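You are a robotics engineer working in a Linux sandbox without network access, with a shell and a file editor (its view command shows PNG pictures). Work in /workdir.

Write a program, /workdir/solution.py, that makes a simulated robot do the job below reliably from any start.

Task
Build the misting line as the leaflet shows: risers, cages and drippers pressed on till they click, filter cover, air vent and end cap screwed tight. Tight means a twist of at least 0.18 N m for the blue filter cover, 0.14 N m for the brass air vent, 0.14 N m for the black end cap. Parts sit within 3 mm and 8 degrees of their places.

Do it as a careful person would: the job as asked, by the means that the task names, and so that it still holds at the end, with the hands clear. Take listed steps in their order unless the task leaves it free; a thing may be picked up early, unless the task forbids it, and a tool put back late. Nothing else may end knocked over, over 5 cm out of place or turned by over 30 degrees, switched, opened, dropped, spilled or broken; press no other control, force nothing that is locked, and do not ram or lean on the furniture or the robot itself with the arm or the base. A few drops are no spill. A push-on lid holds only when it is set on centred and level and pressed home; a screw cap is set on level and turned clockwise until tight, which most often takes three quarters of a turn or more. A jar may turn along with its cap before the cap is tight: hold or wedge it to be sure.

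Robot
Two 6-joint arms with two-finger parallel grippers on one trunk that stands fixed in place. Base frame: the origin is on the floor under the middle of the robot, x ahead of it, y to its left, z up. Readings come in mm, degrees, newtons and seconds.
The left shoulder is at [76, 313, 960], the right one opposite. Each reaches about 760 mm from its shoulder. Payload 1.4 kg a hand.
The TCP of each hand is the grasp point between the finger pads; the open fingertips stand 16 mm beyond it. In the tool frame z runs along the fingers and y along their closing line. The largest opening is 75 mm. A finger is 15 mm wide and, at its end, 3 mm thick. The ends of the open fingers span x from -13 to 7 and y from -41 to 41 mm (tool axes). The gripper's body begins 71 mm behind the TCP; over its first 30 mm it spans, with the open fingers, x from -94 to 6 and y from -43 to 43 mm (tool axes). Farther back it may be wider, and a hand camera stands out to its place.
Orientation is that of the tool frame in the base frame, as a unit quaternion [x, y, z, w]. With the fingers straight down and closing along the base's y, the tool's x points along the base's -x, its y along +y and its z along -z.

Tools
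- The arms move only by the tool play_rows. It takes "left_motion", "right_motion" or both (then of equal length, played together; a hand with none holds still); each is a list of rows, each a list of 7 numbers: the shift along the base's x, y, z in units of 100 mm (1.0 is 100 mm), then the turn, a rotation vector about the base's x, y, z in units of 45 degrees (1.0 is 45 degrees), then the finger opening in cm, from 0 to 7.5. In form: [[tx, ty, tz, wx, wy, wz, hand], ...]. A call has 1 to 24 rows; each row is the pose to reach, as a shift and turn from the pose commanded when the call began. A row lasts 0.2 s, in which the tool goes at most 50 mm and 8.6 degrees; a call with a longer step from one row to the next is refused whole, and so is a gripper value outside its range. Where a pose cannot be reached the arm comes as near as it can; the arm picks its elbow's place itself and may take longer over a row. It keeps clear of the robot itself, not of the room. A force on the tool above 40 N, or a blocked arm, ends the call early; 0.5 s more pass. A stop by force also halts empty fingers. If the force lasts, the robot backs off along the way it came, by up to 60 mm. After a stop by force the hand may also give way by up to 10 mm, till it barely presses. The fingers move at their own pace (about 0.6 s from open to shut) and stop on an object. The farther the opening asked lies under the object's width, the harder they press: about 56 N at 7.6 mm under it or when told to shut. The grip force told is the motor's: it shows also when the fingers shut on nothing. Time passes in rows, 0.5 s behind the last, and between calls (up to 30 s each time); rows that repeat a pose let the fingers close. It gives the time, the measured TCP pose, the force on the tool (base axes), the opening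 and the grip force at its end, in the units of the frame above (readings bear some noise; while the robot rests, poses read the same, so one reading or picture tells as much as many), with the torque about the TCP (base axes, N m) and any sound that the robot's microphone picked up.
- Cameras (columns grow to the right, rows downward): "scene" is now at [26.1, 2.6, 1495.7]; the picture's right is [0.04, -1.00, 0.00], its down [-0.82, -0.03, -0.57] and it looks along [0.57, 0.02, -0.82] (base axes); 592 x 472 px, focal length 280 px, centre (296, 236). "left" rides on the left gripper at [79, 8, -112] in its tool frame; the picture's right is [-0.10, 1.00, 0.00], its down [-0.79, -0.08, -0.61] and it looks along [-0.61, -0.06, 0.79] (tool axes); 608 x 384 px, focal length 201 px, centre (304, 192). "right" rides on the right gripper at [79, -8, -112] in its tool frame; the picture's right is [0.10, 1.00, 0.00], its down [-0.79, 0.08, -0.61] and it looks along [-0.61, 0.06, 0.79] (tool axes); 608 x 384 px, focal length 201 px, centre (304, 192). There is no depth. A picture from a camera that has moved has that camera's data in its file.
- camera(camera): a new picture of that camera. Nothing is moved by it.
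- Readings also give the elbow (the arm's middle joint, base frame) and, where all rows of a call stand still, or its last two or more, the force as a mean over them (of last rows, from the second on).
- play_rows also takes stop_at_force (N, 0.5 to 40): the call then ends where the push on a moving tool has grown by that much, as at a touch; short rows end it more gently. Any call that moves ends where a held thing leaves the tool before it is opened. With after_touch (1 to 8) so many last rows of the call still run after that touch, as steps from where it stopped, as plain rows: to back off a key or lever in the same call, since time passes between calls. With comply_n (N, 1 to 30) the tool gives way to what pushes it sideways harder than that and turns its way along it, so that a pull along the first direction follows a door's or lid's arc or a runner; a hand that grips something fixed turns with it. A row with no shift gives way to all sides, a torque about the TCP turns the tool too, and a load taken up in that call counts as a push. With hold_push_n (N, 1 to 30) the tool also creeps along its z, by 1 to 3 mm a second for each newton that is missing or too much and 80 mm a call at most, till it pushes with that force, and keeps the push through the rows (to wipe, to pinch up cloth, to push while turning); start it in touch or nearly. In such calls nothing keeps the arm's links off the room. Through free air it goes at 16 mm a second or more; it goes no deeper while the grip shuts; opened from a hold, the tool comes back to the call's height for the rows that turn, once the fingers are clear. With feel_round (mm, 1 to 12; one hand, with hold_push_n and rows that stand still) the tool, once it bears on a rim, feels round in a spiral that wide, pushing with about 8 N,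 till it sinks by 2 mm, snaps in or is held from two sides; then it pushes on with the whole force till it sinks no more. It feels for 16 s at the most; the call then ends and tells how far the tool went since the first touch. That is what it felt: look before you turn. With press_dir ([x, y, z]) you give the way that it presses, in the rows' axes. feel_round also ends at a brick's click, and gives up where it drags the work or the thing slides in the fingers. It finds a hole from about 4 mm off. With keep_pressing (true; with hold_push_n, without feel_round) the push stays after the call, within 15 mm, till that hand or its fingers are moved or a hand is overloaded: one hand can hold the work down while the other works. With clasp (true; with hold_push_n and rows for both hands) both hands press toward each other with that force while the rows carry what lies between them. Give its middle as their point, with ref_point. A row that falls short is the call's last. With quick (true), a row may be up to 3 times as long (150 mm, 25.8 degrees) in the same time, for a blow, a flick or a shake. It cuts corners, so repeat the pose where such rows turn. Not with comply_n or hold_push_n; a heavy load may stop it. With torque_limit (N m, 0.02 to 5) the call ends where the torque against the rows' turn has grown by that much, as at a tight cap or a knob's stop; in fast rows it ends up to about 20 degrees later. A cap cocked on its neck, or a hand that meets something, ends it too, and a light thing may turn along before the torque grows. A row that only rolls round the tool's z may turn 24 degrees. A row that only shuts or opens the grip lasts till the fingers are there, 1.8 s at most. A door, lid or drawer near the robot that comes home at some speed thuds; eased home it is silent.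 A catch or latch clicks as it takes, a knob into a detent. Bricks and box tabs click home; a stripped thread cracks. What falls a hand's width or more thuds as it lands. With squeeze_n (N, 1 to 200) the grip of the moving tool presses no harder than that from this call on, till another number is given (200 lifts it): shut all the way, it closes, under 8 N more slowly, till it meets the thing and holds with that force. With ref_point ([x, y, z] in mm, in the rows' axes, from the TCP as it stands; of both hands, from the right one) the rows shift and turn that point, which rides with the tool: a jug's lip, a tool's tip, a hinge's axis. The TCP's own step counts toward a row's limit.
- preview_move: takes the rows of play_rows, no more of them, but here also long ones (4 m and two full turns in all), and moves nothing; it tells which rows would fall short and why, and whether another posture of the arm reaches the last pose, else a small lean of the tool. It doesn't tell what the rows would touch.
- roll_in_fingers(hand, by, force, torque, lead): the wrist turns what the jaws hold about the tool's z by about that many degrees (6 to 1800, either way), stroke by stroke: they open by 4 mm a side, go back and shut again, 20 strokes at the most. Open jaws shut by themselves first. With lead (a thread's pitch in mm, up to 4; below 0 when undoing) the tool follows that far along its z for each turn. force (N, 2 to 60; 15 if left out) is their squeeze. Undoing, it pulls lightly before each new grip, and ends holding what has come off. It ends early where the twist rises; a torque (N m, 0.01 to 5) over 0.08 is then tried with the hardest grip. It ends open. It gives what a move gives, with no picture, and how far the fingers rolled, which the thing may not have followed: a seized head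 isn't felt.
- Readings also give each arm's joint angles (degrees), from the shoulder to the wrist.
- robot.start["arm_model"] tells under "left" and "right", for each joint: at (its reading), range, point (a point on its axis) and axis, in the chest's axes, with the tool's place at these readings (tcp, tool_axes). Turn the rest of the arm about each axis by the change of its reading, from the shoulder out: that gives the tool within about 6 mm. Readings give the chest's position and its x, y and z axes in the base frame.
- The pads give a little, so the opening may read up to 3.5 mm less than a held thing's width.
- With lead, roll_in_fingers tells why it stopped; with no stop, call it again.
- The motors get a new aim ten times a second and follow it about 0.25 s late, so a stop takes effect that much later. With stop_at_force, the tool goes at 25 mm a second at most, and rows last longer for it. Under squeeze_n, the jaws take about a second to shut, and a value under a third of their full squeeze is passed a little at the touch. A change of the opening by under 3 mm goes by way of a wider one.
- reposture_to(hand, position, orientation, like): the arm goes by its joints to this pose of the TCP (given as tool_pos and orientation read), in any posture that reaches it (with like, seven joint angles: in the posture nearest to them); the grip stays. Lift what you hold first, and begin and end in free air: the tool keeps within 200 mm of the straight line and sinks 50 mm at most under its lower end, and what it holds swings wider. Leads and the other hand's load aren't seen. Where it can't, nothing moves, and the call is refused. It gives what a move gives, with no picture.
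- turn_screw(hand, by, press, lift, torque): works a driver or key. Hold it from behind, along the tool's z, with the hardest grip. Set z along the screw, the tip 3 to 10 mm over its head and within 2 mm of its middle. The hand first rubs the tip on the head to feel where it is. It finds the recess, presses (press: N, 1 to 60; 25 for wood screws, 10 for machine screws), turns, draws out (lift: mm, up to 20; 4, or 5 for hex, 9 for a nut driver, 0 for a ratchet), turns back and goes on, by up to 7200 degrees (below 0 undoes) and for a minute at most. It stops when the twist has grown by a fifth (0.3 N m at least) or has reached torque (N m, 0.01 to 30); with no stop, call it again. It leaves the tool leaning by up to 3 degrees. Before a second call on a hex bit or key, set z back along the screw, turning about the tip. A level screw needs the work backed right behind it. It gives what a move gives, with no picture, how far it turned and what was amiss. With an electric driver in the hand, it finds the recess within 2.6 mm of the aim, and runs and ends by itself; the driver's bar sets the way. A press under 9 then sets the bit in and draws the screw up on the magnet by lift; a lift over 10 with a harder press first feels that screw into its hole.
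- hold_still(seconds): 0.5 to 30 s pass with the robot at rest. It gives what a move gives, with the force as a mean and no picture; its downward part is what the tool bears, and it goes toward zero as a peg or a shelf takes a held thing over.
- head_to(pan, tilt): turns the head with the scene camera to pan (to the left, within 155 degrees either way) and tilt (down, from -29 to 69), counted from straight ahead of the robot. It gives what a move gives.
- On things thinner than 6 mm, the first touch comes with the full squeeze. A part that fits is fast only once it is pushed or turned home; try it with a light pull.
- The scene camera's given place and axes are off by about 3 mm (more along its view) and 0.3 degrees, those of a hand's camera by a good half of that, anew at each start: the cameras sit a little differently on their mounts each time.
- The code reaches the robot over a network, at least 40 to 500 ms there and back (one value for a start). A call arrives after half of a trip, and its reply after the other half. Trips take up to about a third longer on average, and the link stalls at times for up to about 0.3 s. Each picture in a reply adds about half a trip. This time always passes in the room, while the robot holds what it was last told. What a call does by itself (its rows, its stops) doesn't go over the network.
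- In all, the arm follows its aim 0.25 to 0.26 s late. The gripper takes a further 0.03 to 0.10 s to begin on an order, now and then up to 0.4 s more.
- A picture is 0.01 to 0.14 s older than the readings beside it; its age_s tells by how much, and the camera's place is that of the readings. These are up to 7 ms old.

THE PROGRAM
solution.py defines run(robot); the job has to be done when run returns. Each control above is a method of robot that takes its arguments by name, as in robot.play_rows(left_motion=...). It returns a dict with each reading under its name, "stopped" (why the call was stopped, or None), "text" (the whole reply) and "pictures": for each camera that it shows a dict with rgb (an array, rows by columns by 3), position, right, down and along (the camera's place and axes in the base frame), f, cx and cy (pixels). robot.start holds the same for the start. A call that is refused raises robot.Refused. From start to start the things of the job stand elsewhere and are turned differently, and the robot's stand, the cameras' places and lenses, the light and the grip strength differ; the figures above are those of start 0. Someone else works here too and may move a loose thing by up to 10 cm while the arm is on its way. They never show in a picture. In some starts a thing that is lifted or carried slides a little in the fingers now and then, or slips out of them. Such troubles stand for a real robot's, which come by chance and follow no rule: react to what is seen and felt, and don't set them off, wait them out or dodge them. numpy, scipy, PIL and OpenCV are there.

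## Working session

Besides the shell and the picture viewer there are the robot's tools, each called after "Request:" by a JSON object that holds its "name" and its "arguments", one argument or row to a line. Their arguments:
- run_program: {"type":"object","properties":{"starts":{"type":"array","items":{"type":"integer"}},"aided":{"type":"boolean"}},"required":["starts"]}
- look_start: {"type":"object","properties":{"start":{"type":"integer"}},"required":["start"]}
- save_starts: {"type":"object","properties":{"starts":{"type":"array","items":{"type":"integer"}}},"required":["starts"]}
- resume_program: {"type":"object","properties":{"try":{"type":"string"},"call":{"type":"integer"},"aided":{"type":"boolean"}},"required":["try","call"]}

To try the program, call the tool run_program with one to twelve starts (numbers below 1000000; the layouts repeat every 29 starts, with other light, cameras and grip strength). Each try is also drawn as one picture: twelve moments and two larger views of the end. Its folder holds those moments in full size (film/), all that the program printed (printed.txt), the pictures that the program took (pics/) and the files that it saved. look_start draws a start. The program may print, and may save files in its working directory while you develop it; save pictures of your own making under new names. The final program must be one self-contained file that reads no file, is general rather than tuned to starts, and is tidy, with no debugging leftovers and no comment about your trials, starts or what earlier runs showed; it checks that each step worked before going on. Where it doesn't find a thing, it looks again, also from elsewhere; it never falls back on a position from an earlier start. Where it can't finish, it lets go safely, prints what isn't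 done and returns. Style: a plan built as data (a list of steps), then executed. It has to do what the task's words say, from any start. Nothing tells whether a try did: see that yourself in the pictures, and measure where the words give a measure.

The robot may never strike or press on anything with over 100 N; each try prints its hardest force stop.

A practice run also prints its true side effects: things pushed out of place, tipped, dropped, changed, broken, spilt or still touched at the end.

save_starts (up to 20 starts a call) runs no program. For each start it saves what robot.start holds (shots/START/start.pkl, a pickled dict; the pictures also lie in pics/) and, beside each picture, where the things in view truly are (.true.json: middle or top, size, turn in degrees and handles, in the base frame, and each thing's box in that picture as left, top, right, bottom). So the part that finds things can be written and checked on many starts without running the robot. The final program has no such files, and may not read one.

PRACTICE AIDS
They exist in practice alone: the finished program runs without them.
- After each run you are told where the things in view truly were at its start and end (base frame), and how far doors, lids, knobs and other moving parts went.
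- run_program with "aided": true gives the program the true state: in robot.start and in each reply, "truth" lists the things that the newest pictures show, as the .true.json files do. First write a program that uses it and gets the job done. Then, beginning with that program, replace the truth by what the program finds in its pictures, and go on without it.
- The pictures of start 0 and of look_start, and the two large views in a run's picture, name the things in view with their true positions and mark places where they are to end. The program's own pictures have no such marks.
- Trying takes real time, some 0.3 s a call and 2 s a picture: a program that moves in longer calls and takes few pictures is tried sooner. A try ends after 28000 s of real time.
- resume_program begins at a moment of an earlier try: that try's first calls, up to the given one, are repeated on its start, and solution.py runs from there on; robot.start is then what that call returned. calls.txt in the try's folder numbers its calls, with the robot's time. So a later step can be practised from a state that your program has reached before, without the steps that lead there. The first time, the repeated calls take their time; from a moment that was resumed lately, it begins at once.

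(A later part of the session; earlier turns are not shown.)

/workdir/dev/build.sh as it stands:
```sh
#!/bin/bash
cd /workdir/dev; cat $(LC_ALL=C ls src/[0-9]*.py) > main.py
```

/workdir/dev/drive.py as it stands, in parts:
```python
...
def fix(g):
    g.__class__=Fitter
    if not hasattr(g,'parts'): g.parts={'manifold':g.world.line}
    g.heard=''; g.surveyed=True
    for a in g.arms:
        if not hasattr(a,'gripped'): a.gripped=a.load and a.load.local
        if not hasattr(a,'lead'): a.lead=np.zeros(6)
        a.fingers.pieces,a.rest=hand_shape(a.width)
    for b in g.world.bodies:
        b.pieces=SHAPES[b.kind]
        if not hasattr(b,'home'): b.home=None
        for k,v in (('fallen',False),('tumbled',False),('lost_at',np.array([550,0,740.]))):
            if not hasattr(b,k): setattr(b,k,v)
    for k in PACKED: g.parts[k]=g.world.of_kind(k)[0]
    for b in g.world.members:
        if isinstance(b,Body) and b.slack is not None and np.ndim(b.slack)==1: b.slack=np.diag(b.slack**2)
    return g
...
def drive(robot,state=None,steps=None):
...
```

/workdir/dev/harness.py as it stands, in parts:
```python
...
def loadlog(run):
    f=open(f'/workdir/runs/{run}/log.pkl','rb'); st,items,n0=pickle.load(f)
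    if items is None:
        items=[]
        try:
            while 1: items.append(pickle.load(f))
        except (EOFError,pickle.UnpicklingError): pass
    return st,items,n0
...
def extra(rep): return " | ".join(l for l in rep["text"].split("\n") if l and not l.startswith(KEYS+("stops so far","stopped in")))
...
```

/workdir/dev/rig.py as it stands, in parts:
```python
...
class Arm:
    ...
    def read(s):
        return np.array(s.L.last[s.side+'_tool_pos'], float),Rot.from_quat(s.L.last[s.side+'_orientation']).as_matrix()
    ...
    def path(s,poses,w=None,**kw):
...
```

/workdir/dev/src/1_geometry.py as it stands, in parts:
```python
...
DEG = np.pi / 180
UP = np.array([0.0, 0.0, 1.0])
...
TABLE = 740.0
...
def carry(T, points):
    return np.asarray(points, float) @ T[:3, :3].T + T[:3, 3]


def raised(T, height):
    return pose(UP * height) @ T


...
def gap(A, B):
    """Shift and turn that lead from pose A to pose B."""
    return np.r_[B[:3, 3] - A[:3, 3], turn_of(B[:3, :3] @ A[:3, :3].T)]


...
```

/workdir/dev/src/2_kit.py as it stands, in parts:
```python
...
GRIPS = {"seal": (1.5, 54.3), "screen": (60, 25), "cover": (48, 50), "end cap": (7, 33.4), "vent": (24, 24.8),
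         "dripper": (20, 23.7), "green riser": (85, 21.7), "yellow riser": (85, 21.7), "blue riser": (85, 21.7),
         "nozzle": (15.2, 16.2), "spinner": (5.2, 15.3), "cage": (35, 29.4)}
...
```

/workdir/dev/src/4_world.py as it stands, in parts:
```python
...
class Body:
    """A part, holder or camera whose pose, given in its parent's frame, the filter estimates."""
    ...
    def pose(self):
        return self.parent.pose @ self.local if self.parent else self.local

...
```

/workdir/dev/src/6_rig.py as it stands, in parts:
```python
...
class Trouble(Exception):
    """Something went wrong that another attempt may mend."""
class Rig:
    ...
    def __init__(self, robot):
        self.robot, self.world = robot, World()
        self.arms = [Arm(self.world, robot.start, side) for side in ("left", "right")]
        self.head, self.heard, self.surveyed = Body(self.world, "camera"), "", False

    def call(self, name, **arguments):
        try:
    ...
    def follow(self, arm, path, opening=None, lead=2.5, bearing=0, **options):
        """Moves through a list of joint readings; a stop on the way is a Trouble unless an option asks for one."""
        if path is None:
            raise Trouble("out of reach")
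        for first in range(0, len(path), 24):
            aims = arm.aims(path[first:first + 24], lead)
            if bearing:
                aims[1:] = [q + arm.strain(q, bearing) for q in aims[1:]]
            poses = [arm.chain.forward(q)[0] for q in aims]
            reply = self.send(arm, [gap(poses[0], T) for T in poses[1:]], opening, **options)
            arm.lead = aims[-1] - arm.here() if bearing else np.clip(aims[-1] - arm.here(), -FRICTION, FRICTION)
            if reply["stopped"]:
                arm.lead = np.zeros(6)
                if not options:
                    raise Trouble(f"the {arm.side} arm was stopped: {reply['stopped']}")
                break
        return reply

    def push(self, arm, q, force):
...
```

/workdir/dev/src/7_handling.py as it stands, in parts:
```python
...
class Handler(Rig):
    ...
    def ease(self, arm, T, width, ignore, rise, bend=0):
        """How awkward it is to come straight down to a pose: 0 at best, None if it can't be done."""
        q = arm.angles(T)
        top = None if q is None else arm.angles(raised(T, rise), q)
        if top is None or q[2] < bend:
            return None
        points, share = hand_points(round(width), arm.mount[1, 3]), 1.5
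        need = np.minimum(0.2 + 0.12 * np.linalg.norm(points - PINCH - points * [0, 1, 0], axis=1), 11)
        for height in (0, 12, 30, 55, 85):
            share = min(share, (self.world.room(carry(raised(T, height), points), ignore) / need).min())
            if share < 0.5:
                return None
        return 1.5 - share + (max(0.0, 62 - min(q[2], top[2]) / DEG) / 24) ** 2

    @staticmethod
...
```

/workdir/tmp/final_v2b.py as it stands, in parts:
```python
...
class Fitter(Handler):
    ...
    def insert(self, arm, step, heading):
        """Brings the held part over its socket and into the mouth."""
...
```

```bash
cd /workdir/runs; sed -n 1,200p 041_start2/log.txt | grep -n -i -E "cover|trouble" | head -40; echo; grep -E "seal" 041_start5/log.txt | head -30; grep -E "seal" 041_start7/log.txt | head -30; cat ../dev/inject2.py; cat ../dev/harness.py | head -90
```

```text
10:  [35] trouble step=seal what=INJECTED heard=thud
34:  [99] trouble step=screen what=INJECTED heard=thud
50:## cover state 146 t=249.4 real=225 cpu=47
52:  [148] hover part=cover:0.91 moved=[-0.01 0.01 0]
53:  [154] around part=cover:0.87 off=[0.13 -0.16 -2.5]
56:  [159] held part=cover:0.85 width=48.70 shift=[-1.2 0.16 -1.1 -0.17 0.69 0.17]
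57:  [162] DROP kind=cover at=[656.4 274.2 877.2] k=3
58:  [162] trouble step=cover what=INJECTED
59:  [162] LOST part=cover:0.85 at=[656.4 273.9 877.1]
64:  [189] hover part=cover:0.71 moved=[0.12 -0.06 -0.16]
65:  [197] trouble step=cover what=the left arm was stopped: stopped in row 1 (left hand): the arm was blocked (hand on something outside); the commanded pose is now the measured one
67:  [203] hover part=cover:0.75 moved=[0.03 -0.02 -0.03]
68:  [210] trouble step=cover what=the left arm was stopped: stopped in row 1 (left hand): the arm was blocked (hand on something outside); the commanded pose is now the measured one
69:  [210] RESULT step=cover ok=False
78:  [227] trouble step=vent what=INJECTED heard=thud
82:  [243] trouble step=vent what=no way to bring a vent to its place heard=thud
83:  [243] trouble step=vent what=no way to bring a vent to its place heard=thud
93:  [258] trouble step=dripper 1 what=INJECTED heard=thud
117:  [353] trouble step=green riser what=INJECTED
151:  [464] trouble step=green nozzle what=INJECTED

## seal state 17 t=43.0 real=42 cpu=12
  [20] hover part=seal:0.82 moved=[0.16 -0.05 0.2]
  [25] around part=seal:0.75 off=[0.33 0.23 -0.74]
  [28] held part=seal:0.75 width=53.00 shift=[-0.64 -0.05 0.41 -0.06 0.6 0.04]
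  [31] DROP kind=seal at=[528.7 262.0 861.9] k=3
  [31] trouble step=seal what=INJECTED
  [31] LOST part=seal:0.75 at=[530.2 262.3 862.9]
  [47] trouble step=seal what=no way to bring a seal to its place
  [47] trouble step=seal what=no way to bring a seal to its place
  [47] RESULT step=seal ok=False
## seal state 17 t=41.7 real=43 cpu=11
  [20] hover part=seal:0.81 moved=[0.45 -0.78 0.34]
  [27] around part=seal:0.75 off=[0.93 1.1 -1.1]
  [33] held part=seal:0.81 width=52.70 shift=[-0.35 -0.06 0.42 -0.35 0.38 0.25]
  [36] DROP kind=seal at=[498.5 238.9 867.8] k=3
  [36] trouble step=seal what=INJECTED heard=thud
  [36] LOST part=seal:0.81 at=[498.7 239.1 867.4] heard=thud
  [52] trouble step=seal what=no way to bring a seal to its place heard=thud
  [52] trouble step=seal what=no way to bring a seal to its place heard=thud
  [52] RESULT step=seal ok=False
"""dev: the drive with each part dropped once, at the start of its first carry"""
from drive import *
import drive as D
def inject(robot,kinds,steps=None,state=None,seed=0,attempts=4):
    rng=np.random.default_rng(seed+int(abs(robot.start['right_tool_pos'][0]*1000+robot.start['left_tool_pos'][1]*77)))
    done=set(); travel=Rig.travel; follow=Rig.follow; main.ATTEMPTS=attempts; carry_out=Fitter.carry_out; cur=[None]
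    def my_carry(s,step):
        cur[0]=step; ok=carry_out(s,step); main.note('RESULT',step=step.name,ok=ok)
        if not ok:
            for p in s.world.of_kind(step.kind):
                if p.fallen or p.tumbled or not p.known: p.fallen=False; p.fitted=True; p.known or p.put(None,pose((0,0,0)),STANDING); break
        return ok
    Fitter.carry_out=my_carry
    def my_travel(s,arm,target,opening=None):
        part=arm.load
        if part and cur[0].name not in done and any(k in cur[0].name for k in kinds):
            done.add(cur[0].name); paths=[]
            def gather(s,a,path,*x,**k): paths.append(list(path)); a.here=lambda: paths[-1][-1]
            Rig.follow=gather
            try: travel(s,arm,target,opening)
            finally: Rig.follow=follow; arm.__dict__.pop('here',None)
            k=int(rng.integers(0,4)); path=(paths[0] if len(paths)>1 else [])+paths[-1][:k]
            path and s.follow(arm,path); at=part.pose[:3,3]
            s.grip(arm,GRIPS[part.kind][1]+20); s.grip(arm,0); main.note('DROP',kind=part.kind,at=at,k=k)
            raise Trouble('INJECTED')
        return travel(s,arm,target,opening)
    Rig.travel=my_travel
    drive(robot,state,steps)
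"""dev only: logs calls, saves states"""
import sys,pickle,time,os,traceback,re
sys.path.insert(0,'/workdir/dev')
import numpy as np
np.set_printoptions(suppress=True,linewidth=200,precision=2,legacy='1.25')
import main
class Logged:
    def __init__(s,robot,n=0): s.r=robot; s.start=robot.start; s.Refused=robot.Refused; s.n=n; s.n0=n; s.last=robot.start; s.f=open('log.pkl','wb'); s.add((s.start,None,n))
    def add(s,x): pickle.dump(x,s.f); s.f.flush()
    def __getattr__(s,name):
        def f(**kw):
            s.n+=1
            try: rep=getattr(s.r,name)(**kw)
            except s.Refused as e: print('REFUSED',name,e); s.add((name,kw,None)); raise
            s.add((name,kw,rep))
            if 't' in rep: s.last=rep
            return rep
        return f
    def save(s): pass
def loadlog(run):
    f=open(f'/workdir/runs/{run}/log.pkl','rb'); st,items,n0=pickle.load(f)
    if items is None:
        items=[]
        try:
            while 1: items.append(pickle.load(f))
        except (EOFError,pickle.UnpicklingError): pass
    return st,items,n0
def snapshot(obj,tag=''):
    r=obj.robot; obj.robot=None; os.makedirs('state',exist_ok=True)
    try: pickle.dump(obj,open(f'state/{r.n}.pkl','wb'))
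    finally: obj.robot=r
    if tag is not None: print(f'## state {r.n} {tag} t={r.last["t"]}')
def restore(robot,run,n):
    obj=pickle.load(open(f'/workdir/runs/{run}/state/{n}.pkl','rb')); obj.robot=Logged(robot,n); return obj
KEYS=('t:','left_','right_','chest','head pan','left joints','right joints','taken')
def extra(rep): return " | ".join(l for l in rep["text"].split("\n") if l and not l.startswith(KEYS+("stops so far","stopped in")))
class Replay:
    """feeds logged replies back"""
    class Refused(Exception): pass
    class End(Exception): pass
    def __init__(s,run,n=None):
        s.start,s.items,s.n0=loadlog(run); s.n=s.n0 if n is None else n; s.last=s.start
    def __getattr__(s,name):
        def f(**kw):
            if s.n-s.n0>=len(s.items): raise s.End()
            nm,k,rep=s.items[s.n-s.n0]; s.n+=1
            if nm!=name or k.get('camera')!=kw.get('camera'): raise s.End(f'diverged at {s.n}: {nm} vs {name}')
            if 't' in rep: s.last=rep
            return rep
        return f
```

```bash
cd /workdir/dev; sed -n 1,110p src/4_world.py; cat src/4a_fallen.py
```

```text
# ---------------------------------------------------------------- the model of the table

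STANDING, IN_HOLE = spread(3, 0.1, 0.2, 2), spread(0.7, 0.2, 2.5)
WORK_AREA = np.mgrid[300:930:3, -540:540:3].transpose(1, 2, 0).astype(np.float32)


class Body:
    """A part, holder or camera whose pose, given in its parent's frame, the filter estimates."""
    jumps = 0  # DEV

    def __init__(self, world, kind):
        self.world, self.kind, self.pieces = world, kind, SHAPES.get(kind, [])
        self.slot = world.enrol(self, 6)
        self.parent = self.local = self.slack = self.score = self.home = None
        self.misses, self.not_at, self.sure, self.fitted = 0, [], True, False
        self.tumbled = False        # it is known, and lies or leans
        self.fallen, self.lost_at = False, np.array([550, 0, TABLE])    # it is missing, and may lie any way

    @property
    def known(self):
        return self.local is not None and (self.parent is None or self.parent.known)

    @property
    def held(self):
        return any(arm.load is self for arm in self.world.arms)

    @property
    def pose(self):
        return self.parent.pose @ self.local if self.parent else self.local

    def put(self, parent, local, doubt, slack=None):
        """Sets the pose anew. The slack is how far it may jump from one picture to the next."""
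        self.parent, self.local, self.slack = parent, local, doubt if slack is None else slack
        self.misses, self.tumbled, self.fallen = 0, False, False
        self.world.cov[self.slot, :] = self.world.cov[:, self.slot] = 0
        self.loosen(doubt)

    def tumble(self, T):
        """Sets the pose, roughly, of a loose part that may stand, lean or lie."""
        at_middle = adjoint(pose(UP * height_of(self.kind) / 2))
        doubt = at_middle @ spread(1.5, 1.5, 4) @ at_middle.T
        self.put(None, T, doubt, 4 * doubt)
        self.tumbled = self.sure = True

    def stand(self):
        """Counts a tumbled part as standing, in its holder or elsewhere, if it is upright."""
        T = self.pose
        if self.kind in REVERSIBLE and T[2, 2] < 0:
            T = T @ pose(UP * height_of(self.kind), OVER)
        if T[2, 2] > np.cos(8 * DEG):
            holder, seat = self.home or (None, None)
            if holder and holder.known and np.linalg.norm(gap(holder.pose @ seat, T)[:3]) < 3.5:
                self.put(holder, seat, IN_HOLE)
            elif T[2, 3] < TABLE + 2.5:
                self.put(None, pose([*T[:2, 3], TABLE]), STANDING)
            else:
                self.put(None, pose(T[:3, 3], aiming(UP, T[:3, 2])), IN_HOLE + spread(1, 1, 0))

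    def footing(self):
        """The pose that a grasp goes by: a part that stands counts as upright."""
        return self.pose if self.tumbled else pose(self.pose[:3, 3])

    def solid(self):
        """Its pieces and its pose. The hand shades a held part; one that lies stands out from its own shadow."""
        sky = -0.2 if self.held else 0.6 if self.tumbled else None
        return [lit(piece, sky) for piece in self.pieces] if sky else self.pieces, self.pose

    def corners(self, T=None):
        return carry(self.pose if T is None else T, np.vstack([piece.corners for piece in self.pieces]))

    def missed(self):
        """Whether the last picture should have shown the body, but showed neither it nor a part in it."""
        best = max(member.score or 0 for member, _ in self.family())
        return self.score is not None and best < (0.25 if self.sure else 0.45)

    def lose(self, fallen=False):
        self.fallen, self.lost_at = fallen or self.tumbled, self.corners().mean(0)
        self.parent = self.local = None
        self.fitted = False

    def loosen(self, doubt):
        self.world.cov[self.slot, self.slot] += doubt

    def jacobian(self):
        J = self.parent.jacobian() if self.parent else np.zeros((6, len(self.world.cov)))
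        J[:, self.slot] += adjoint(self.pose)
        return J

    def nudge(self, step):
        if self.local is not None:
            self.local = self.local @ pose(step[:3], rot(step[3:]))

    def family(self):
        """The body and the parts in it, each with its pose in the body's frame."""
        return [(self, np.eye(4))] + [(part, part.local) for part in self.world.bodies
                                      if part.parent is self and part.local is not None]


def joined(lines, frame):
    """The outlines of several bodies as one, moving with a common frame."""
    lines = [line._replace(slope=line.slope @ adjoint(inverse(body.pose) @ frame)) for body, line in lines]
    return Outline(*map(np.concatenate, zip(*lines)))


class World:
    """Everything the program believes, and the Kalman filter that corrects it."""

    def __init__(self):
        self.cov, self.members, self.arms = np.zeros((0, 0)), [], []
        self.rng = np.random.default_rng(0)
# ---------------------------------------------------------------- parts that have fallen

AXES = [aiming(UP, [np.sqrt(1 - z * z) * np.cos(2.4 * n), np.sqrt(1 - z * z) * np.sin(2.4 * n), z])
        for n, z in enumerate(np.linspace(0.999, -0.999, 70))]


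def side_view(kind):
    """The area of a part as seen from the side, and the height of that area's middle."""
    areas = np.concatenate([np.maximum(p.dz, 0) * (p.r[1:] + p.r[:-1]) for p in SHAPES[kind]])
    return areas.sum(), np.average(np.concatenate([p.z[:-1] + p.dz / 2 for p in SHAPES[kind]]), weights=areas)


class Patch:
    """Some pixels of a picture, with how well the model explains them while a part is missing from it."""

    def __init__(self, view, part, low, high, stride):
        low, high = np.clip([low, high], 0, view.corner).astype(int)
        uv = np.mgrid[low[0]:high[0] + 1:stride, low[1]:high[1] + 1:stride].reshape(2, -1).T
        self.part, self.eye, self.rays, self.rgb = part, view.pose[:3, 3], view.rays(uv), view.rgb[uv[:, 1], uv[:, 0]]
        self.depth, who, colour = cast(view.solids, self.eye, self.rays)
        self.explained = np.where(who < 0, nearness(self.rgb, TABLE_TOP, 0.45, 0.07), nearness(self.rgb, colour, 0.45))
        self.explained = np.nan_to_num(self.explained, nan=1)
        self.angle = (stride / view.f) ** 2 * (self.rays @ view.pose[:3, 2]) ** 3       # solid angle of each pixel
        alike = nearness(self.rgb, shade(part.pieces[0].tone, 0.85), 0.4)
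        self.evidence = np.maximum(alike - self.explained - 0.15, 0) * self.angle

    @classmethod
    def around(cls, view, part, point, radius):
        uv, ahead = view.project(point)
        reach = radius * view.f / ahead
        return cls(view, part, uv - reach, uv + reach, max(int(reach / 25), 1))

    def votes(self, points, radius):
        """For each point, the width of what looks like the part around it."""
        some, to = self.evidence > 0, points - self.eye
        far = (to ** 2).sum(1)
        return np.sqrt(np.exp(((to @ self.rays[some].T) ** 2 - far[:, None]) / radius ** 2) @ self.evidence[some] * far)

    def gain(self, T):
        """The area that the part would explain better at this pose, and the area that it would show."""
        depth, who, colour = cast([(self.part.pieces, T)], self.eye, self.rays)
        shown = (who == 0) & (depth < self.depth + 3)
        area = self.angle[shown] * np.sum((carry(T, UP * height_of(self.part.kind) / 2) - self.eye) ** 2)
        return np.array([area @ (nearness(self.rgb[shown], colour[shown], 0.4) - self.explained[shown]), area.sum()])


def traces(view, part):
    """Places, the likeliest first, where a picture shows something unexplained of a fallen part's colour and size."""
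    patch, area = Patch(view, part, (0, 0), view.corner, 2 if view.camera.parent else 1), side_view(part.kind)[0]
    points = patch.eye + patch.rays * np.minimum(patch.depth, 2000)[:, None]
    edges = np.arange(330, 830, 4), np.arange(-470, 471, 4)
    weights = patch.evidence * patch.depth ** 2 * (points[:, 2] < 800) / 10
    amount = cv2.GaussianBlur(np.histogram2d(*points[:, :2].T, edges, weights=weights)[0], (0, 0), np.sqrt(area) / 8)
    found = []
    for i, j in np.argwhere((amount == cv2.dilate(amount, np.ones((13, 13)))) & (amount > 0.07)):
        spot = np.array([edges[0][i] + 2, edges[1][j] + 2, TABLE])
        spot += (patch.eye - spot) * 12 / (patch.eye[2] - TABLE)
        away = np.linalg.norm(spot[:2] - part.lost_at[:2])
        if away < 330:
            found.append((min(amount[i, j], 0.4) / (1 + (away / 130) ** 2), spot))
    part.dbg = found  # DEV
    return [spot for _, spot in sorted(found, key=lambda pair: -pair[0])]


def locate(views, part, spot):
    """The pose near a spot at which a part best explains several pictures together, or None if it explains little."""
    area, centre = side_view(part.kind)
    corners = part.corners(pose(-UP * centre))
    size = np.linalg.norm(corners, axis=1).max()
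    near = np.mgrid[-42:43:3, -42:43:3, -54:55:3].reshape(3, -1).T + spot
    near = near[near[:, 2] > TABLE]
    votes = sum(Patch.around(view, part, spot, size + 50).votes(near, 1.3 * size) for view in views)
    middle = near[np.argmax(votes)]
    patches = [Patch.around(view, part, middle, size + 18) for view in views]

    def placed(x):
        return pose(x[:3], rot(x[3:] / size)) @ pose(-UP * centre)

    def loss(x):
        sunk = max(TABLE - 1 - x[2] - (corners @ rot(x[3:] / size)[2]).min(), 0)
        return 0.05 * area * sunk - sum(patch.gain(placed(x))[0] for patch in patches)

    def climb(x, width, count):
        simplex = x + width * np.vstack([np.zeros(6), np.eye(6)])
        return minimize(loss, x, method="Nelder-Mead", options={"initial_simplex": simplex, "maxfev": count}).x

    starts = [np.r_[middle, size * turn_of(R)] for R in AXES]
    for R in AXES:
        on_table = np.abs(near[:, 2] - TABLE + (corners @ R[2]).min()) < 2
        starts.append(np.r_[near[np.argmax(votes * on_table)], size * turn_of(R)])
    if part.home and part.home[0].known:
        starts.append(np.r_[carry(part.home[0].pose @ part.home[1], UP * centre), 0, 0, 0])
    best = min((climb(x, 2 + size / 8, 60) for x in sorted(starts, key=loss)[:10]), key=loss)
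    starts = [best] + sorted((np.r_[best[:3], size * turn_of(R)] for R in AXES), key=loss)[:9]
    starts.append(np.r_[best[:3], size * turn_of(rot(best[3:] / size) @ OVER)])
    starts = sorted((climb(x, 1 + size / 10, 70) for x in starts), key=loss)
    best = min((climb(climb(x, 1.5, 100), 0.8, 100) for x in starts[:3]), key=loss)
    gain, shown = sum(patch.gain(placed(best)) for patch in patches)
    alike = sum(patch.evidence.sum() * np.sum((middle - patch.eye) ** 2) for patch in patches)
    part.dbg = placed(best), gain / (shown + 1), shown / len(views) / area, gain / (alike + 1)  # DEV
    return placed(best) if gain > max(0.3 * shown, 0.5 * alike) and shown > 0.4 * area * len(views) else None
```

```bash
cd /workdir/runs; sed -n 56,84p 041_start2/log.txt; sed -n 186,212p 041_start2/calls.txt | cut -c1-200; cd ../dev; python3 ov.py 041 0 2:189 2>&1 | tail -3; cat ov.py
```

```text
  [159] held part=cover:0.85 width=48.70 shift=[-1.2 0.16 -1.1 -0.17 0.69 0.17]
  [162] DROP kind=cover at=[656.4 274.2 877.2] k=3
  [162] trouble step=cover what=INJECTED
  [162] LOST part=cover:0.85 at=[656.4 273.9 877.1]
  [172] examine spot=[657.1 274.0 921.9] views=3 found=False fit=[0 0 0]
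  [181] examine spot=[614.7 444.8 752.0] views=3 found=True fit=[0.85 1.1 0.99] foot=[608.6 367.1 766.5] axis=[-0.14 0.99 -0.06]
  [187] verify scores=[0.71 0.67 0.72] foot=[607.2 368.1 769.0] axis=[-0.15 0.99 -0.05]
  [187] way arm=left cost=0.93 angles=[60.0 84.0 -10.4] place=[430.0 -15.0 740.0 0 0 1.0] sign=0.75
  [189] hover part=cover:0.71 moved=[0.12 -0.06 -0.16]
  [197] trouble step=cover what=the left arm was stopped: stopped in row 1 (left hand): the arm was blocked (hand on something outside); the commanded pose is now the measured one
  [200] way arm=left cost=0.93 angles=[60.0 84.0 -10.4] place=[430.0 -15.0 740.0 0 0 1.0] sign=0.75
  [203] hover part=cover:0.75 moved=[0.03 -0.02 -0.03]
  [210] trouble step=cover what=the left arm was stopped: stopped in row 1 (left hand): the arm was blocked (hand on something outside); the commanded pose is now the measured one
  [210] RESULT step=cover ok=False
## vent state 213 t=396.7 real=369 cpu=98
  [213] way arm=left cost=1.71 angles=[40.0 -22.9 -14.0] sign=0.64
  [215] hover part=vent:0.70 moved=[-0.01 -0.02 -0.02]
  [220] around part=vent:0.74 off=[-0.5 1.0 -2.6]
  [221] rest off=[0.53 0.49 -0.79] elbow=143.70
  [222] grip width=23.50
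  [224] held part=vent:0.76 width=23.50 shift=[0.37 -0.09 0.25 0.17 0.4 -0.14]
  [227] DROP kind=vent at=[448.4 147.0 863.2] k=2
  [227] trouble step=vent what=INJECTED heard=thud
  [227] LOST part=vent:0.76 at=[452.1 145.7 865.9] heard=thud
  [237] examine spot=[472.5 141.4 752.0] views=3 found=True fit=[0.37 1.0 1.6] foot=[449.1 145.6 751.4] axis=[0.9 -0.16 0.39]
  [243] verify scores=[0.54 0.37 0.24] foot=[451.5 145.6 748.9] axis=[0.82 -0.18 0.54]
  [243] trouble step=vent what=no way to bring a vent to its place heard=thud
  [243] trouble step=vent what=no way to bring a vent to its place heard=thud
  [243] RESULT step=vent ok=False
186 321.2 s play_rows
187 321.3 s camera
188 343.2 s play_rows
189 343.3 s camera
190 345.1 s play_rows
191 346.5 s play_rows
192 348.3 s play_rows
193 349.7 s play_rows
194 351.1 s play_rows
195 352.5 s play_rows
196 353.9 s play_rows
197 354.7 s play_rows
198 355.5 s reposture_to
199 357.1 s play_rows
200 357.2 s camera
201 376.5 s play_rows
202 378.9 s play_rows
203 379.0 s camera
204 380.7 s play_rows
205 382.5 s play_rows
206 383.9 s play_rows
207 385.5 s play_rows
208 386.9 s play_rows
209 388.3 s play_rows
210 389.0 s play_rows
211 390.6 s play_rows
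212 395.9 s play_rows
    c=np.clip(c,h,v.corner-h) if h<190 else np.array([304,192]); sc=size/2/h
                                                                    ~~~~~~^~
ZeroDivisionError: float division by zero
"""ov.py RUN half n n n : overlays of looks (call numbers), centred on the fingertips"""
import sys; sys.path.insert(0,'/workdir/dev')
from drive import *
from tfind import draw
from PIL import Image
def seen(run,n,R=None):
    g=fix(pickle.load(open(f'/workdir/runs/{run}/state/{n-1}.pkl','rb'))); g.robot=R or Replay(run); g.robot.n=n-1
    cam=g.robot.items[n-1-g.robot.n0][1]['camera']; arm={'left':g.arms[0],'right':g.arms[1]}.get(cam)
    return g,arm,g.look(arm)
def looks(run):
    R=Replay(run); return [R.n0+i+1 for i,it in enumerate(R.items) if it[0]=='camera']
if __name__=='__main__':
    batch,half=sys.argv[1],int(sys.argv[2]); ims=[]; run=None; size=260
    for a in sys.argv[3:]:
        st,_,n=a.rpartition(':'); n=int(n)
        if st: run=f'{batch}_start{st}'; R=Replay(run)
        g,arm,v=seen(run,n,R)
        c=v.project(carry(arm.pose,PINCH)[None])[0][0] if arm else np.array([296,236.]); h=half
        c=np.clip(c,h,v.corner-h) if h<190 else np.array([304,192]); sc=size/2/h
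        crop=[c[0]-h,max(c[1]-h,0),c[0]+h,c[1]+h]
        raw=cv2.resize(np.clip(v.rgb,0,255).astype(np.uint8),None,fx=sc,fy=sc,interpolation=cv2.INTER_CUBIC)[int(crop[1]*sc):int(crop[3]*sc),int(crop[0]*sc):int(crop[2]*sc)]
        if arm: raw=raw[::-1,::-1]
        pair=[cv2.resize(np.ascontiguousarray(i),(size,size)) for i in(raw,draw(g.world,v,sc,crop))]
        cv2.putText(pair[0],a,(3,14),0,.5,(255,255,0)); ims.append(np.hstack(pair))
        print(a,' '.join(f'{b.kind}{"*"*b.held}:{b.score:.2f}' for b in g.world.bodies if b.score is not None and (not arm or np.linalg.norm(b.pose[:3,3]-arm.pose[:3,3])<h+45)))
    while len(ims)%3: ims.append(0*ims[0])
    Image.fromarray(np.vstack([np.hstack(ims[i:i+3]) for i in range(0,len(ims),3)])).save('/workdir/tmp/a.png')
```

```bash
cd /workdir/dev; python3 ov.py 041 180 2:187 2:189 2:200 2>&1 | tail -3; python3 - <<'P'
import sys; sys.path.insert(0,'/workdir/dev')
from drive import *
st,items,n0=loadlog('041_start2')
for n in range(190,198):
    nm,kw,rep=items[n-1]
    print(n,nm,rep['left_tool_pos'],rep['left_force'],rep['left_width'],rep.get('left_joint angles'),extra(rep)[:200])
P
```

```text
2:187 cover:0.72 seal:0.80
2:189 manifold:0.51 seal stand:0.31 cover:0.71
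2:200 cover:0.80 seal:0.73
190 play_rows [581.7, 420.4, 826.3] [-0.3, -0.3, -0.3] 63.1 [-27.7, 59.9, 0.0, 64.8, 46.1, 52.5, 96.8] 
191 play_rows [581.6, 420.6, 826.5] [-0.9, -0.5, -0.5] 63.1 [-27.7, 59.9, 0.0, 64.8, 46.2, 52.5, 96.8] 
192 play_rows [584.0, 422.2, 816.0] [-5.0, -0.5, 13.0] 63.6 [-27.9, 61.4, 0.0, 64.9, 44.3, 51.6, 98.4] 
193 play_rows [585.1, 422.6, 816.6] [-4.9, -0.6, 18.5] 63.6 [-28.1, 61.8, 0.0, 64.7, 44.1, 50.4, 99.0] 
194 play_rows [585.8, 423.8, 814.3] [-9.3, -2.3, 25.4] 63.8 [-28.2, 62.2, 0.0, 64.2, 44.3, 50.6, 99.6] 
195 play_rows [586.1, 424.1, 813.5] [-7.9, -1.6, 30.0] 63.8 [-28.2, 62.5, 0.0, 64.0, 44.2, 50.4, 99.7] 
196 play_rows [585.1, 423.6, 807.5] [-11.1, -1.7, 34.2] 64.1 [-28.2, 63.2, 0.0, 63.9, 44.1, 50.4, 99.8] 
197 play_rows [582.9, 422.6, 821.5] [0.6, 1.1, 0.6] 63.1 [-28.5, 62.0, 0.0, 63.6, 47.0, 49.0, 101.3] 
```

View /workdir/tmp/a.png

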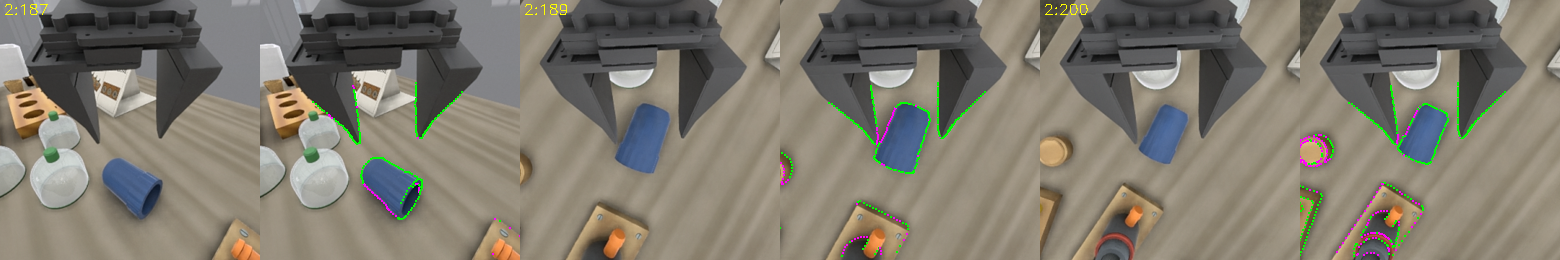

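```bash
cd /workdir/dev; cat rep.py; grep -n "def gap" -A6 src/1_geometry.py; grep -n "GRIPS" -B2 -A6 src/2_kit.py | head -40; python3 - <<'P'
from rep import rep
rep('src/4_world.py','''        """The pose that a grasp goes by: a part that stands counts as upright."""
        return self.pose if self.tumbled else pose(self.pose[:3, 3])
''','''        """The pose that a grasp goes by: a part that stands counts as upright, a flat one is taken by its top."""
        T = self.pose if self.tumbled else pose(self.pose[:3, 3])
        return raised(T, max(0, TABLE + 4.5 - carry(T, UP * GRIPS[self.kind][0])[2]))
''')
rep('src/6_rig.py','''        self.head, self.heard, self.surveyed = Body(self.world, "camera"), "", False
''','''        self.head, self.heard, self.surveyed = Body(self.world, "camera"), "", False
        self.blocked = []       # poses at which a hand has met something that the model lacks
''')
rep('src/6_rig.py','''                if not options:
                    raise Trouble(f"the {arm.side} arm was stopped: {reply['stopped']}")
                break
''','''                if not options:
                    self.blocked.append(arm.pose)
                    raise Trouble(f"the {arm.side} arm was stopped: {reply['stopped']}")
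                break
''')
rep('src/7_handling.py','''        return 1.5 - share + (max(0.0, 62 - min(q[2], top[2]) / DEG) / 24) ** 2
''','''        risk = sum(3 * np.exp(-np.sum((gap(T, at) / [50, 50, 150, 0.8, 0.8, 0.8]) ** 2)) for at in self.blocked)
        return 1.5 - share + risk + (max(0.0, 62 - min(q[2], top[2]) / DEG) / 24) ** 2
''')
rep('drive.py','''    g.heard=''; g.surveyed=True
''','''    g.heard=''; g.surveyed=True
    if not hasattr(g,'blocked'): g.blocked=[]
''')
P
./build.sh; grep -n "footing" src/*.py
```

```text
"""usage in python: from rep import rep, between"""
import glob
def _f(old):
    hits=[f for f in sorted(glob.glob('/workdir/dev/src/*.py')) if old in open(f).read()]
    assert len(hits)==1 and open(hits[0]).read().count(old)==1,(hits,old[:70]); return hits[0]
def rep(old,new):
    f=_f(old); s=open(f).read(); open(f,'w').write(s.replace(old,new))
def between(a,b,new):
    f=_f(a); s=open(f).read(); i=s.index(a); j=s.index(b,i+len(a)) if b else len(s); open(f,'w').write(s[:i]+new+s[j:])
76:def gap(A, B):
77-    """Shift and turn that lead from pose A to pose B."""
78-    return np.r_[B[:3, 3] - A[:3, 3], turn_of(B[:3, :3] @ A[:3, :3].T)]
79-
80-
81-def moved(T, step):
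82-    return pose(T[:3, 3] + step[:3], rot(step[3:]) @ T[:3, :3])
79-
80-# How each part is held: the height on it of the pinch between the fingertips, and its width there.
81:GRIPS = {"seal": (1.5, 54.3), "screen": (60, 25), "cover": (48, 50), "end cap": (7, 33.4), "vent": (24, 24.8),
82-         "dripper": (20, 23.7), "green riser": (85, 21.7), "yellow riser": (85, 21.7), "blue riser": (85, 21.7),
83-         "nozzle": (15.2, 16.2), "spinner": (5.2, 15.3), "cage": (35, 29.4)}
84-PINCH = np.array([2.5, 0, 13])      # in the tool's frame
85-
86-
87-def height_of(kind):
src/4_world.py:59:    def footing(self):
src/7_handling.py:53:    return part.corners(part.footing())[:, 2].max() - carry(part.footing(), UP * GRIPS[part.kind][0])[2]
src/7_handling.py:97:            return self.stance(arm, part, hold, part.footing() if place is None else place)
src/7_handling.py:218:            return raised(part.footing() @ bringing(way.hold, 0, way.start), height)Traceback (most recent call last):
  File "<stdin>", line 2, in <module>
TypeError: rep() takes 2 positional arguments but 3 were given
```

```bash
cd /workdir/dev; python3 - <<'P'
from rep import rep
rep('''        """The pose that a grasp goes by: a part that stands counts as upright."""
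        return self.pose if self.tumbled else pose(self.pose[:3, 3])
''','''        """The pose that a grasp goes by: a part that stands counts as upright, a flat one is taken by its top."""
        T = self.pose if self.tumbled else pose(self.pose[:3, 3])
        return raised(T, max(0, TABLE + 4.5 - carry(T, UP * GRIPS[self.kind][0])[2]))
''')
rep('''        self.head, self.heard, self.surveyed = Body(self.world, "camera"), "", False
''','''        self.head, self.heard, self.surveyed = Body(self.world, "camera"), "", False
        self.blocked = []       # poses at which a hand has met something that the model lacks
''')
rep('''                if not options:
                    raise Trouble(f"the {arm.side} arm was stopped: {reply['stopped']}")
                break
''','''                if not options:
                    self.blocked.append(arm.pose)
                    raise Trouble(f"the {arm.side} arm was stopped: {reply['stopped']}")
                break
''')
rep('''        return 1.5 - share + (max(0.0, 62 - min(q[2], top[2]) / DEG) / 24) ** 2
''','''        risk = sum(3 * np.exp(-np.sum((gap(T, at) / [50, 50, 150, 0.8, 0.8, 0.8]) ** 2)) for at in self.blocked)
        return 1.5 - share + risk + (max(0.0, 62 - min(q[2], top[2]) / DEG) / 24) ** 2
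''')
s=open('drive.py').read()
open('drive.py','w').write(s.replace('''    g.heard=''; g.surveyed=True
''','''    g.heard=''; g.surveyed=True
    if not hasattr(g,'blocked'): g.blocked=[]
'''))
P
./build.sh; sed -n 10,20p ../runs/041_start5/log.txt;  sed -n 10,20p ../runs/041_start7/log.txt; sed -n 44,50p ../runs/041_start5/calls.txt; sed -n 49,54p ../runs/041_start7/calls.txt; sed -n 1,80p src/2_kit.py
```

```text
  [31] trouble step=seal what=INJECTED
  [31] LOST part=seal:0.75 at=[530.2 262.3 862.9]
  [41] examine spot=[517.3 287.0 752.0] views=3 found=True fit=[0.65 4.5 1.3] foot=[526.9 262.1 739.4] axis=[0.02 -0.02 1.0]
  [47] verify scores=[0.86 0.84 0.79] foot=[527.0 261.9 738.8] axis=[0.01 -0.01 1.0]
  [47] trouble step=seal what=no way to bring a seal to its place
  [47] trouble step=seal what=no way to bring a seal to its place
  [47] RESULT step=seal ok=False
## screen state 48 t=118.0 real=114 cpu=30
  [54] way arm=left cost=0.36 angles=[40.0 -82.4 -7.2] sign=0.64
  [56] hover part=screen:0.13
  [56] trouble step=screen what=the screen isn't where it was
  [36] trouble step=seal what=INJECTED heard=thud
  [36] LOST part=seal:0.81 at=[498.7 239.1 867.4] heard=thud
  [46] examine spot=[493.2 218.0 752.0] views=3 found=True fit=[0.62 4.5 1.3] foot=[498.5 236.6 739.8] axis=[0.04 0.01 1.0]
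  [52] verify scores=[0.84 0.77 0.67] foot=[498.6 236.6 739.3] axis=[0.02 -0.02 1.0]
  [52] trouble step=seal what=no way to bring a seal to its place heard=thud
  [52] trouble step=seal what=no way to bring a seal to its place heard=thud
  [52] RESULT step=seal ok=False
## screen state 53 t=120.3 real=118 cpu=31
  [53] way arm=left cost=0.01 angles=[35.0 1.8 -7.5] sign=0.57
  [55] hover part=screen:0.84 moved=[-0.06 0.01 0.05]
  [61] around part=screen:0.80 off=[0.02 1.4 -1.1]
44 103.7 s play_rows
45 104.0 s camera
46 107.2 s play_rows
47 107.6 s camera
48 118.0 s play_rows
49 119.4 s head_to
50 119.7 s camera
49 106.7 s play_rows
50 106.9 s camera
51 109.6 s play_rows
52 109.8 s camera
53 120.3 s play_rows
54 124.3 s play_rows
# ---------------------------------------------------------------- the kit

RED, GREEN, BLUE, YELLOW = (185, 62, 55), (62, 135, 62), (62, 98, 172), (215, 180, 55)
ORANGE, BRASS, WOOD, NAVY = (215, 120, 52), (190, 138, 35), (185, 148, 98), (72, 102, 155)
WHITE, GREY, DARK, BLACK = (245, 243, 240), (140, 144, 148), (82, 85, 88), (58, 58, 58)
PINE, PAPER, TABLE_TOP = (160, 131, 92), (215, 212, 196), (150, 141, 124)

# Distance of each socket from the filter, along the line.
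FILTER, VENT, END = 0, 72, 400
GREEN_PORT, YELLOW_PORT, BLUE_PORT, RED_PORTS = 130, 190, 250, (303, 345)


def riser(colour):
    return [Lathe(colour, [(0, 0), (3.7, 0), (4.75, 1.5), (4.75, 13.8), (9.5, 13.8), (9.5, 19), (6.75, 19),
                           (6.75, 75.1), (14.7, 75.1), (14.7, 78.2), (10.9, 78.2), (10.9, 87.7), (7.15, 87.7),
                           (7.15, 78, shade(colour)), (0, 78, shade(colour))])]


def cap(colour, bore, depth, outside):
    return Lathe(colour, [(0, depth), (bore, depth, shade(colour, 0.4)), (bore, 0, shade(colour, 0.5))] + outside)


def manifold():
    def neck(x, body, shoulder, thread, top, bore):
        return Lathe(DARK, [(0, 11.4), (body, 11.4), (body, shoulder), (thread, shoulder), (thread, top), (bore, top),
                            (bore, 45, shade(DARK)), (0, 45, shade(DARK))], (x, 0, 0))

    pieces = [box(shade(WOOD, 0.93), (-59.5, 439.5), (-42.1, 42.1), (0, 11.4)),
              rod(shade(DARK, 0.85), (0, 0, 30), (END, 0, 30), 12), rod(ORANGE, (-52, 0, 30), (0, 0, 30), 8.1),
              neck(FILTER, 26.8, 55.8, 19.7, 72, 13.5), neck(VENT, 12.9, 52, 7.05, 63.1, 4.3),
              neck(END, 16.65, 52, 10.65, 63.9, 7.8)]
    pieces += [box(WHITE, (x - 5, x + 5), (-16.8, 16.8), (11.4, 42.6)) for x in (101, 278)]
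    for x, colour in zip((GREEN_PORT, YELLOW_PORT, BLUE_PORT) + RED_PORTS, (GREEN, YELLOW, BLUE, RED, RED)):
        pieces.append(rod(DARK, (x - 13, 0, 30), (x + 13, 0, 30), 14.35))
        pieces.append(Lathe(colour, [(0, 30), (10.4, 30), (10.4, 62), (5.3, 62), (5.3, 48, shade(colour)),
                                     (0, 48, shade(colour))], (x, 0, 0)))
    return pieces


SHAPES = {
    "manifold": manifold(),
    "leaflet": [Block(PAPER, [(x, y, z) for x in (-210, 210) for y, z in ((-96, 0), (97, 0), (49, 265))])],
    "riser block": [lit(box(PINE, (-110, 110), (-22.5, 22.5), (0, 20)), 0.57)],
    "nozzle block": [lit(box(PINE, (-65, 65), (-22.5, 22.5), (0, 20)), 0.57)],
    "seal stand": [Lathe(WOOD, [(0, 0), (24.5, 0), (24.5, 15.7), (18.9, 15.7, shade(WOOD, 0.4)),
                                (18.9, 19, shade(WOOD, 0.5)), (0, 19)])],
    "seal": [Lathe((175, 70, 58), [(22, 0.4), (27.15, 0.4), (27.15, 3.9), (22, 3.9), (22, 0.4, shade(RED))])],
    "screen": [Lathe(WHITE, [(8.85, 0.5), (12.55, 0.5), (12.55, 7.2), (11.5, 7.2), (11.5, 63, (135, 133, 125)),
                             (12.55, 63), (12.55, 69.9), (8.85, 69.9), (8.85, 0.5, shade(WHITE))])],
    "cover": [cap(NAVY, 20.5, 70, [(27.4, 0), (27.4, 19), (25.5, 19), (24.5, 69.1), (20, 78),
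                                   (0, 78, shade(NAVY, 1.2))])],
    "end cap": [cap(BLACK, 11, 13, [(16.7, 0), (16.7, 16.9), (0, 16.9, shade(BLACK, 1.2))])],
    "vent": [cap(BRASS, 7.5, 13, [(13.45, 0), (13.45, 13.2), (12.5, 13.2), (12.5, 33.6), (5, 38), (5, 43.9),
                                  (0, 43.9)])],
    "dripper": [Lathe(RED, [(0, 0), (3.7, 0), (4.75, 1.5), (4.75, 14.4), (11.9, 14.4), (11.9, 26.3), (3.1, 26.3),
                            (2.3, 35.6, BLACK), (0, 35.6, BLACK)])],
    "green riser": riser(GREEN),
    "yellow riser": riser(YELLOW),
    "blue riser": riser(BLUE),
    "nozzle": [Lathe(ORANGE, [(0, 0), (5.5, 0), (7, 2), (7, 10.2), (8.1, 10.2), (8.1, 20), (2.45, 20),
                              (2.45, 26.3), (1.3, 28.1), (0, 28.1)])],
    "spinner": [Lathe(WHITE, [(3.05, 0), (7.6, 0), (7.6, 10.1, shade(WHITE, 0.76)), (3.05, 10.1),
                              (3.05, 0, shade(WHITE))])],
    "cage": [Lathe(shade(GREY, 0.9), [(11.5, 0), (14.5, 0), (14.5, 8.7), (11.5, 8.7), (11.5, 0, shade(GREY, 0.45))]),
             Lathe(GREY, [(0, 32.8), (14.65, 32.8, shade(GREY, 0.55)), (14.65, 41), (12.4, 42.7, shade(GREY, 1.15)),
                          (0, 42.7, shade(GREY, 1.15))])],
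}

# The parts that come in holders, each with the place of its foot there, and those that stand on the table.
PACKED = {"riser block": [("yellow riser", -90, 6), ("blue riser", -45, 6), ("green riser", 0, 6),
                          ("dripper", 45, 6), ("dripper", 90, 6)],
          "nozzle block": [("nozzle", x, 14) for x in (-43.3, 0, 43.3)],
          "seal stand": [("seal", 0, 15.7)]}
LOOSE = ["cover", "vent", "screen"] + ["cage"] * 3 + ["end cap"] + ["spinner"] * 3
REVERSIBLE = ("seal", "screen", "spinner")
YAWS = {"manifold": range(-130, -49, 3), "leaflet": range(-130, -49, 4), "riser block": range(0, 360, 6),
        "nozzle block": range(0, 180, 7)}


# How each part is held: the height on it of the pinch between the fingertips, and its width there.
```

```bash
cd /workdir; cat > solution.py <<'P'
import sys; sys.path.insert(0,'/workdir/dev')
from drive import drive
def run(robot): drive(robot, state=('041_start5',34), steps=['seal'])
P
```

```text
(no output)
```

Request:
{"name": "resume_program", "arguments": {
  "try": "041_start5",
  "call": 34
}}

```text
start 5: the program ran to its end; ended at 201 s after 69 calls; force stops 0; side effects: none; picture: runs/042_start5/film.png
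truly, at the start (base frame, mm): orange nozzle middle [487.0, -127.0, 768.0], turned -91.0 degrees; white spinner middle [389.0, 110.0, 745.0], turned -88.0 degrees; orange nozzle middle [487.0, -170.0, 768.0], turned -91.0 degrees; white spinner middle [446.0, 127.0, 745.0], turned -79.0 degrees; orange nozzle middle [486.0, -213.0, 768.0], turned -91.0 degrees; white spinner middle [390.0, -23.0, 745.0], turned -65.0 degrees; filter screen middle [551.0, 232.0, 775.0], turned -95.0 degrees; rubber seal middle [459.0, 283.0, 758.0], turned -91.0 degrees; green riser middle [522.0, 72.0, 790.0], turned -94.0 degrees; grey cage middle [454.0, -273.0, 761.0], turned -106.0 degrees; yellow riser middle [527.0, 162.0, 790.0], turned -94.0 degrees; grey cage middle [520.0, -301.0, 761.0], turned -79.0 degrees; blue riser middle [525.0, 117.0, 790.0], turned -94.0 degrees; grey cage middle [694.0, -177.0, 761.0], turned -117.0 degrees; red dripper middle [519.0, 27.0, 764.0], turned -94.0 degrees; red dripper middle [516.0, -18.0, 764.0], turned -94.0 degrees
truly, at the end (base frame, mm): orange nozzle middle [487.0, -127.0, 768.0], turned -91.0 degrees; white spinner middle [389.0, 110.0, 745.0], turned -88.0 degrees; orange nozzle middle [487.0, -170.0, 768.0], turned -91.0 degrees; white spinner middle [446.0, 127.0, 745.0], turned -79.0 degrees; orange nozzle middle [486.0, -213.0, 768.0], turned -91.0 degrees; white spinner middle [390.0, -23.0, 745.0], turned -65.0 degrees; filter screen middle [563.0, 190.0, 752.0], turned 2.0 degrees; rubber seal middle [624.0, 230.0, 797.0], turned -98.0 degrees; green riser middle [522.0, 72.0, 790.0], turned -94.0 degrees; grey cage middle [454.0, -273.0, 761.0], turned -106.0 degrees; yellow riser middle [527.0, 162.0, 790.0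], turned -94.0 degrees; grey cage middle [520.0, -301.0, 761.0], turned -79.0 degrees; blue riser middle [525.0, 117.0, 790.0], turned -94.0 degrees; grey cage middle [694.0, -177.0, 761.0], turned -117.0 degrees; red dripper middle [519.0, 27.0, 764.0], turned -94.0 degrees; red dripper middle [516.0, -18.0, 764.0], turned -94.0 degrees
```

```bash
cd /workdir; cat runs/042_start5/log.txt | cut -c1-170; cat > solution.py <<'P'
import sys; sys.path.insert(0,'/workdir/dev')
from drive import drive
def run(robot): drive(robot, state=('041_start2',188), steps=['cover'])
P
```

```text
## seal state 34 t=77.0 real=0 cpu=0
  [42] examine spot=[516.9 286.6 752.0] views=3 found=True fit=[0.65 4.4 1.4] foot=[526.9 261.9 739.5] axis=[0.04 0 1.0]
  [48] verify scores=[0.75 0.82 0.73] foot=[526.8 262.0 739.7] axis=[0.02 -0.01 1.0]
  [48] way arm=left cost=0.26 angles=[30.0 -4.6 -7.2] sign=0.50
  [50] hover part=seal:0.86 moved=[0.56 -0.14 -0.1]
  [56] around part=seal:0.85 off=[-0.77 -0.34 -1.0]
  [58] rest off=[-0.04 -0.72 -0.28] elbow=104.40
  [59] grip width=53.00
  [61] held part=seal:0.64 width=53.00 shift=[0.08 -0.12 0.03 0.03 -0.04 -0.02]
  [64] held part=seal:0.81 width=53.00 shift=[0.11 -0.02 -0.19 0.03 0.14 -0.01]
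  [68] held part=seal:0.79 width=53.00 shift=[0 -0.02 -0.01 0.03 0.1 -0.02]
  [73] rim aim=[0.77 -0.32 2.2] nod=[0.48 0.08 -0.46] at=[0.34 -0.24 -0.65] want=[0 0] force=[0.1 -0.3 2.7] elbow=62.00
  [79] rim aim=[0.91 -0.63 3.0] nod=[-0.39 -0.22 -0.47] at=[-0.63 -0.39 -0.97] want=[-0.82 0.01] force=[-2.8 1.0 2.6] elbow=62.90
  [82] held part=seal:0.79 width=53.00 shift=[-0.01 -0.01 -0.02 -0.01 0.07 0]
  [86] rim aim=[0.79 -0.64 2.1] nod=[-0.21 -0.24 -0.93] at=[-0.4 -0.62 -1.3] want=[-0.39 0.3] force=[-0.8 1.7 2.6] elbow=62.40
  [92] in aim=[1.2 -0.51 5.3] nod=[-0.71 -0.31 -0.38] at=[-1.1 -0.27 -6.1] want=[1.1 -0.04] force=[-0.3 -0.2 0.1] elbow=62.60
  [95] push n=2 at=[0.11 0.16 -0.43] force=[2.3 -0.1 3.3] part=seal:0.59
  [99] left part=seal:0.71 at=[-0.29 -0.71 0.24] lean=[0.21 -0.22]
## end state 103 t=201.3 real=89 cpu=13
```

Request:
{"name": "resume_program", "arguments": {
  "try": "041_start2",
  "call": 188
}}

```text
start 2: the program ran to its end; ended at 750 s after 164 calls; force stops 0; side effects: none; picture: runs/043_start2/film.png
truly, at the start (base frame, mm): orange nozzle middle [502.0, -115.0, 768.0], turned -66.0 degrees; white spinner middle [416.0, 104.0, 745.0], turned -100.0 degrees; orange nozzle middle [520.0, -154.0, 768.0], turned -66.0 degrees; white spinner middle [417.0, 42.0, 745.0], turned -87.0 degrees; orange nozzle middle [537.0, -194.0, 768.0], turned -66.0 degrees; white spinner middle [482.0, -48.0, 745.0], turned -115.0 degrees; filter screen middle [552.0, 381.0, 775.0], turned -98.0 degrees; rubber seal middle [458.0, 277.0, 758.0], turned -130.0 degrees; green riser middle [507.0, 98.0, 790.0], turned -78.0 degrees; grey cage middle [400.0, -185.0, 761.0], turned -94.0 degrees; yellow riser middle [488.0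, 185.0, 790.0], turned -78.0 degrees; grey cage middle [573.0, -298.0, 761.0], turned -58.0 degrees; blue riser middle [497.0, 142.0, 790.0], turned -78.0 degrees; grey cage middle [780.0, -279.0, 761.0], turned -100.0 degrees; red dripper middle [517.0, 54.0, 764.0], turned -78.0 degrees; red dripper middle [526.0, 10.0, 764.0], turned -78.0 degrees
truly, at the end (base frame, mm): orange nozzle middle [502.0, -115.0, 768.0], turned -66.0 degrees; white spinner middle [416.0, 104.0, 745.0], turned -100.0 degrees; orange nozzle middle [520.0, -154.0, 768.0], turned -66.0 degrees; white spinner middle [417.0, 42.0, 745.0], turned -87.0 degrees; orange nozzle middle [537.0, -194.0, 768.0], turned -66.0 degrees; white spinner middle [482.0, -48.0, 745.0], turned -115.0 degrees; rubber seal middle [625.0, 230.0, 797.0], turned -120.0 degrees; green riser middle [507.0, 98.0, 790.0], turned -78.0 degrees; grey cage middle [400.0, -185.0, 761.0], turned -94.0 degrees; yellow riser middle [488.0, 185.0, 790.0], turned -78.0 degrees; grey cage middle [573.0, -298.0, 761.0], turned -58.0 degrees; blue riser middle [497.0, 142.0, 790.0], turned -78.0 degrees; grey cage middle [780.0, -279.0, 761.0], turned -100.0 degrees; red dripper middle [517.0, 54.0, 764.0], turned -78.0 degrees; red dripper middle [526.0, 10.0, 764.0], turned -78.0 degrees; blue filter cover middle [625.0, 230.0, 839.0], turned 158.0 degrees
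cover: the left arm was stopped: stopped in row 4 (left hand): the arm was blocked (hand on something outside); the commanded pose is now the measured one
```

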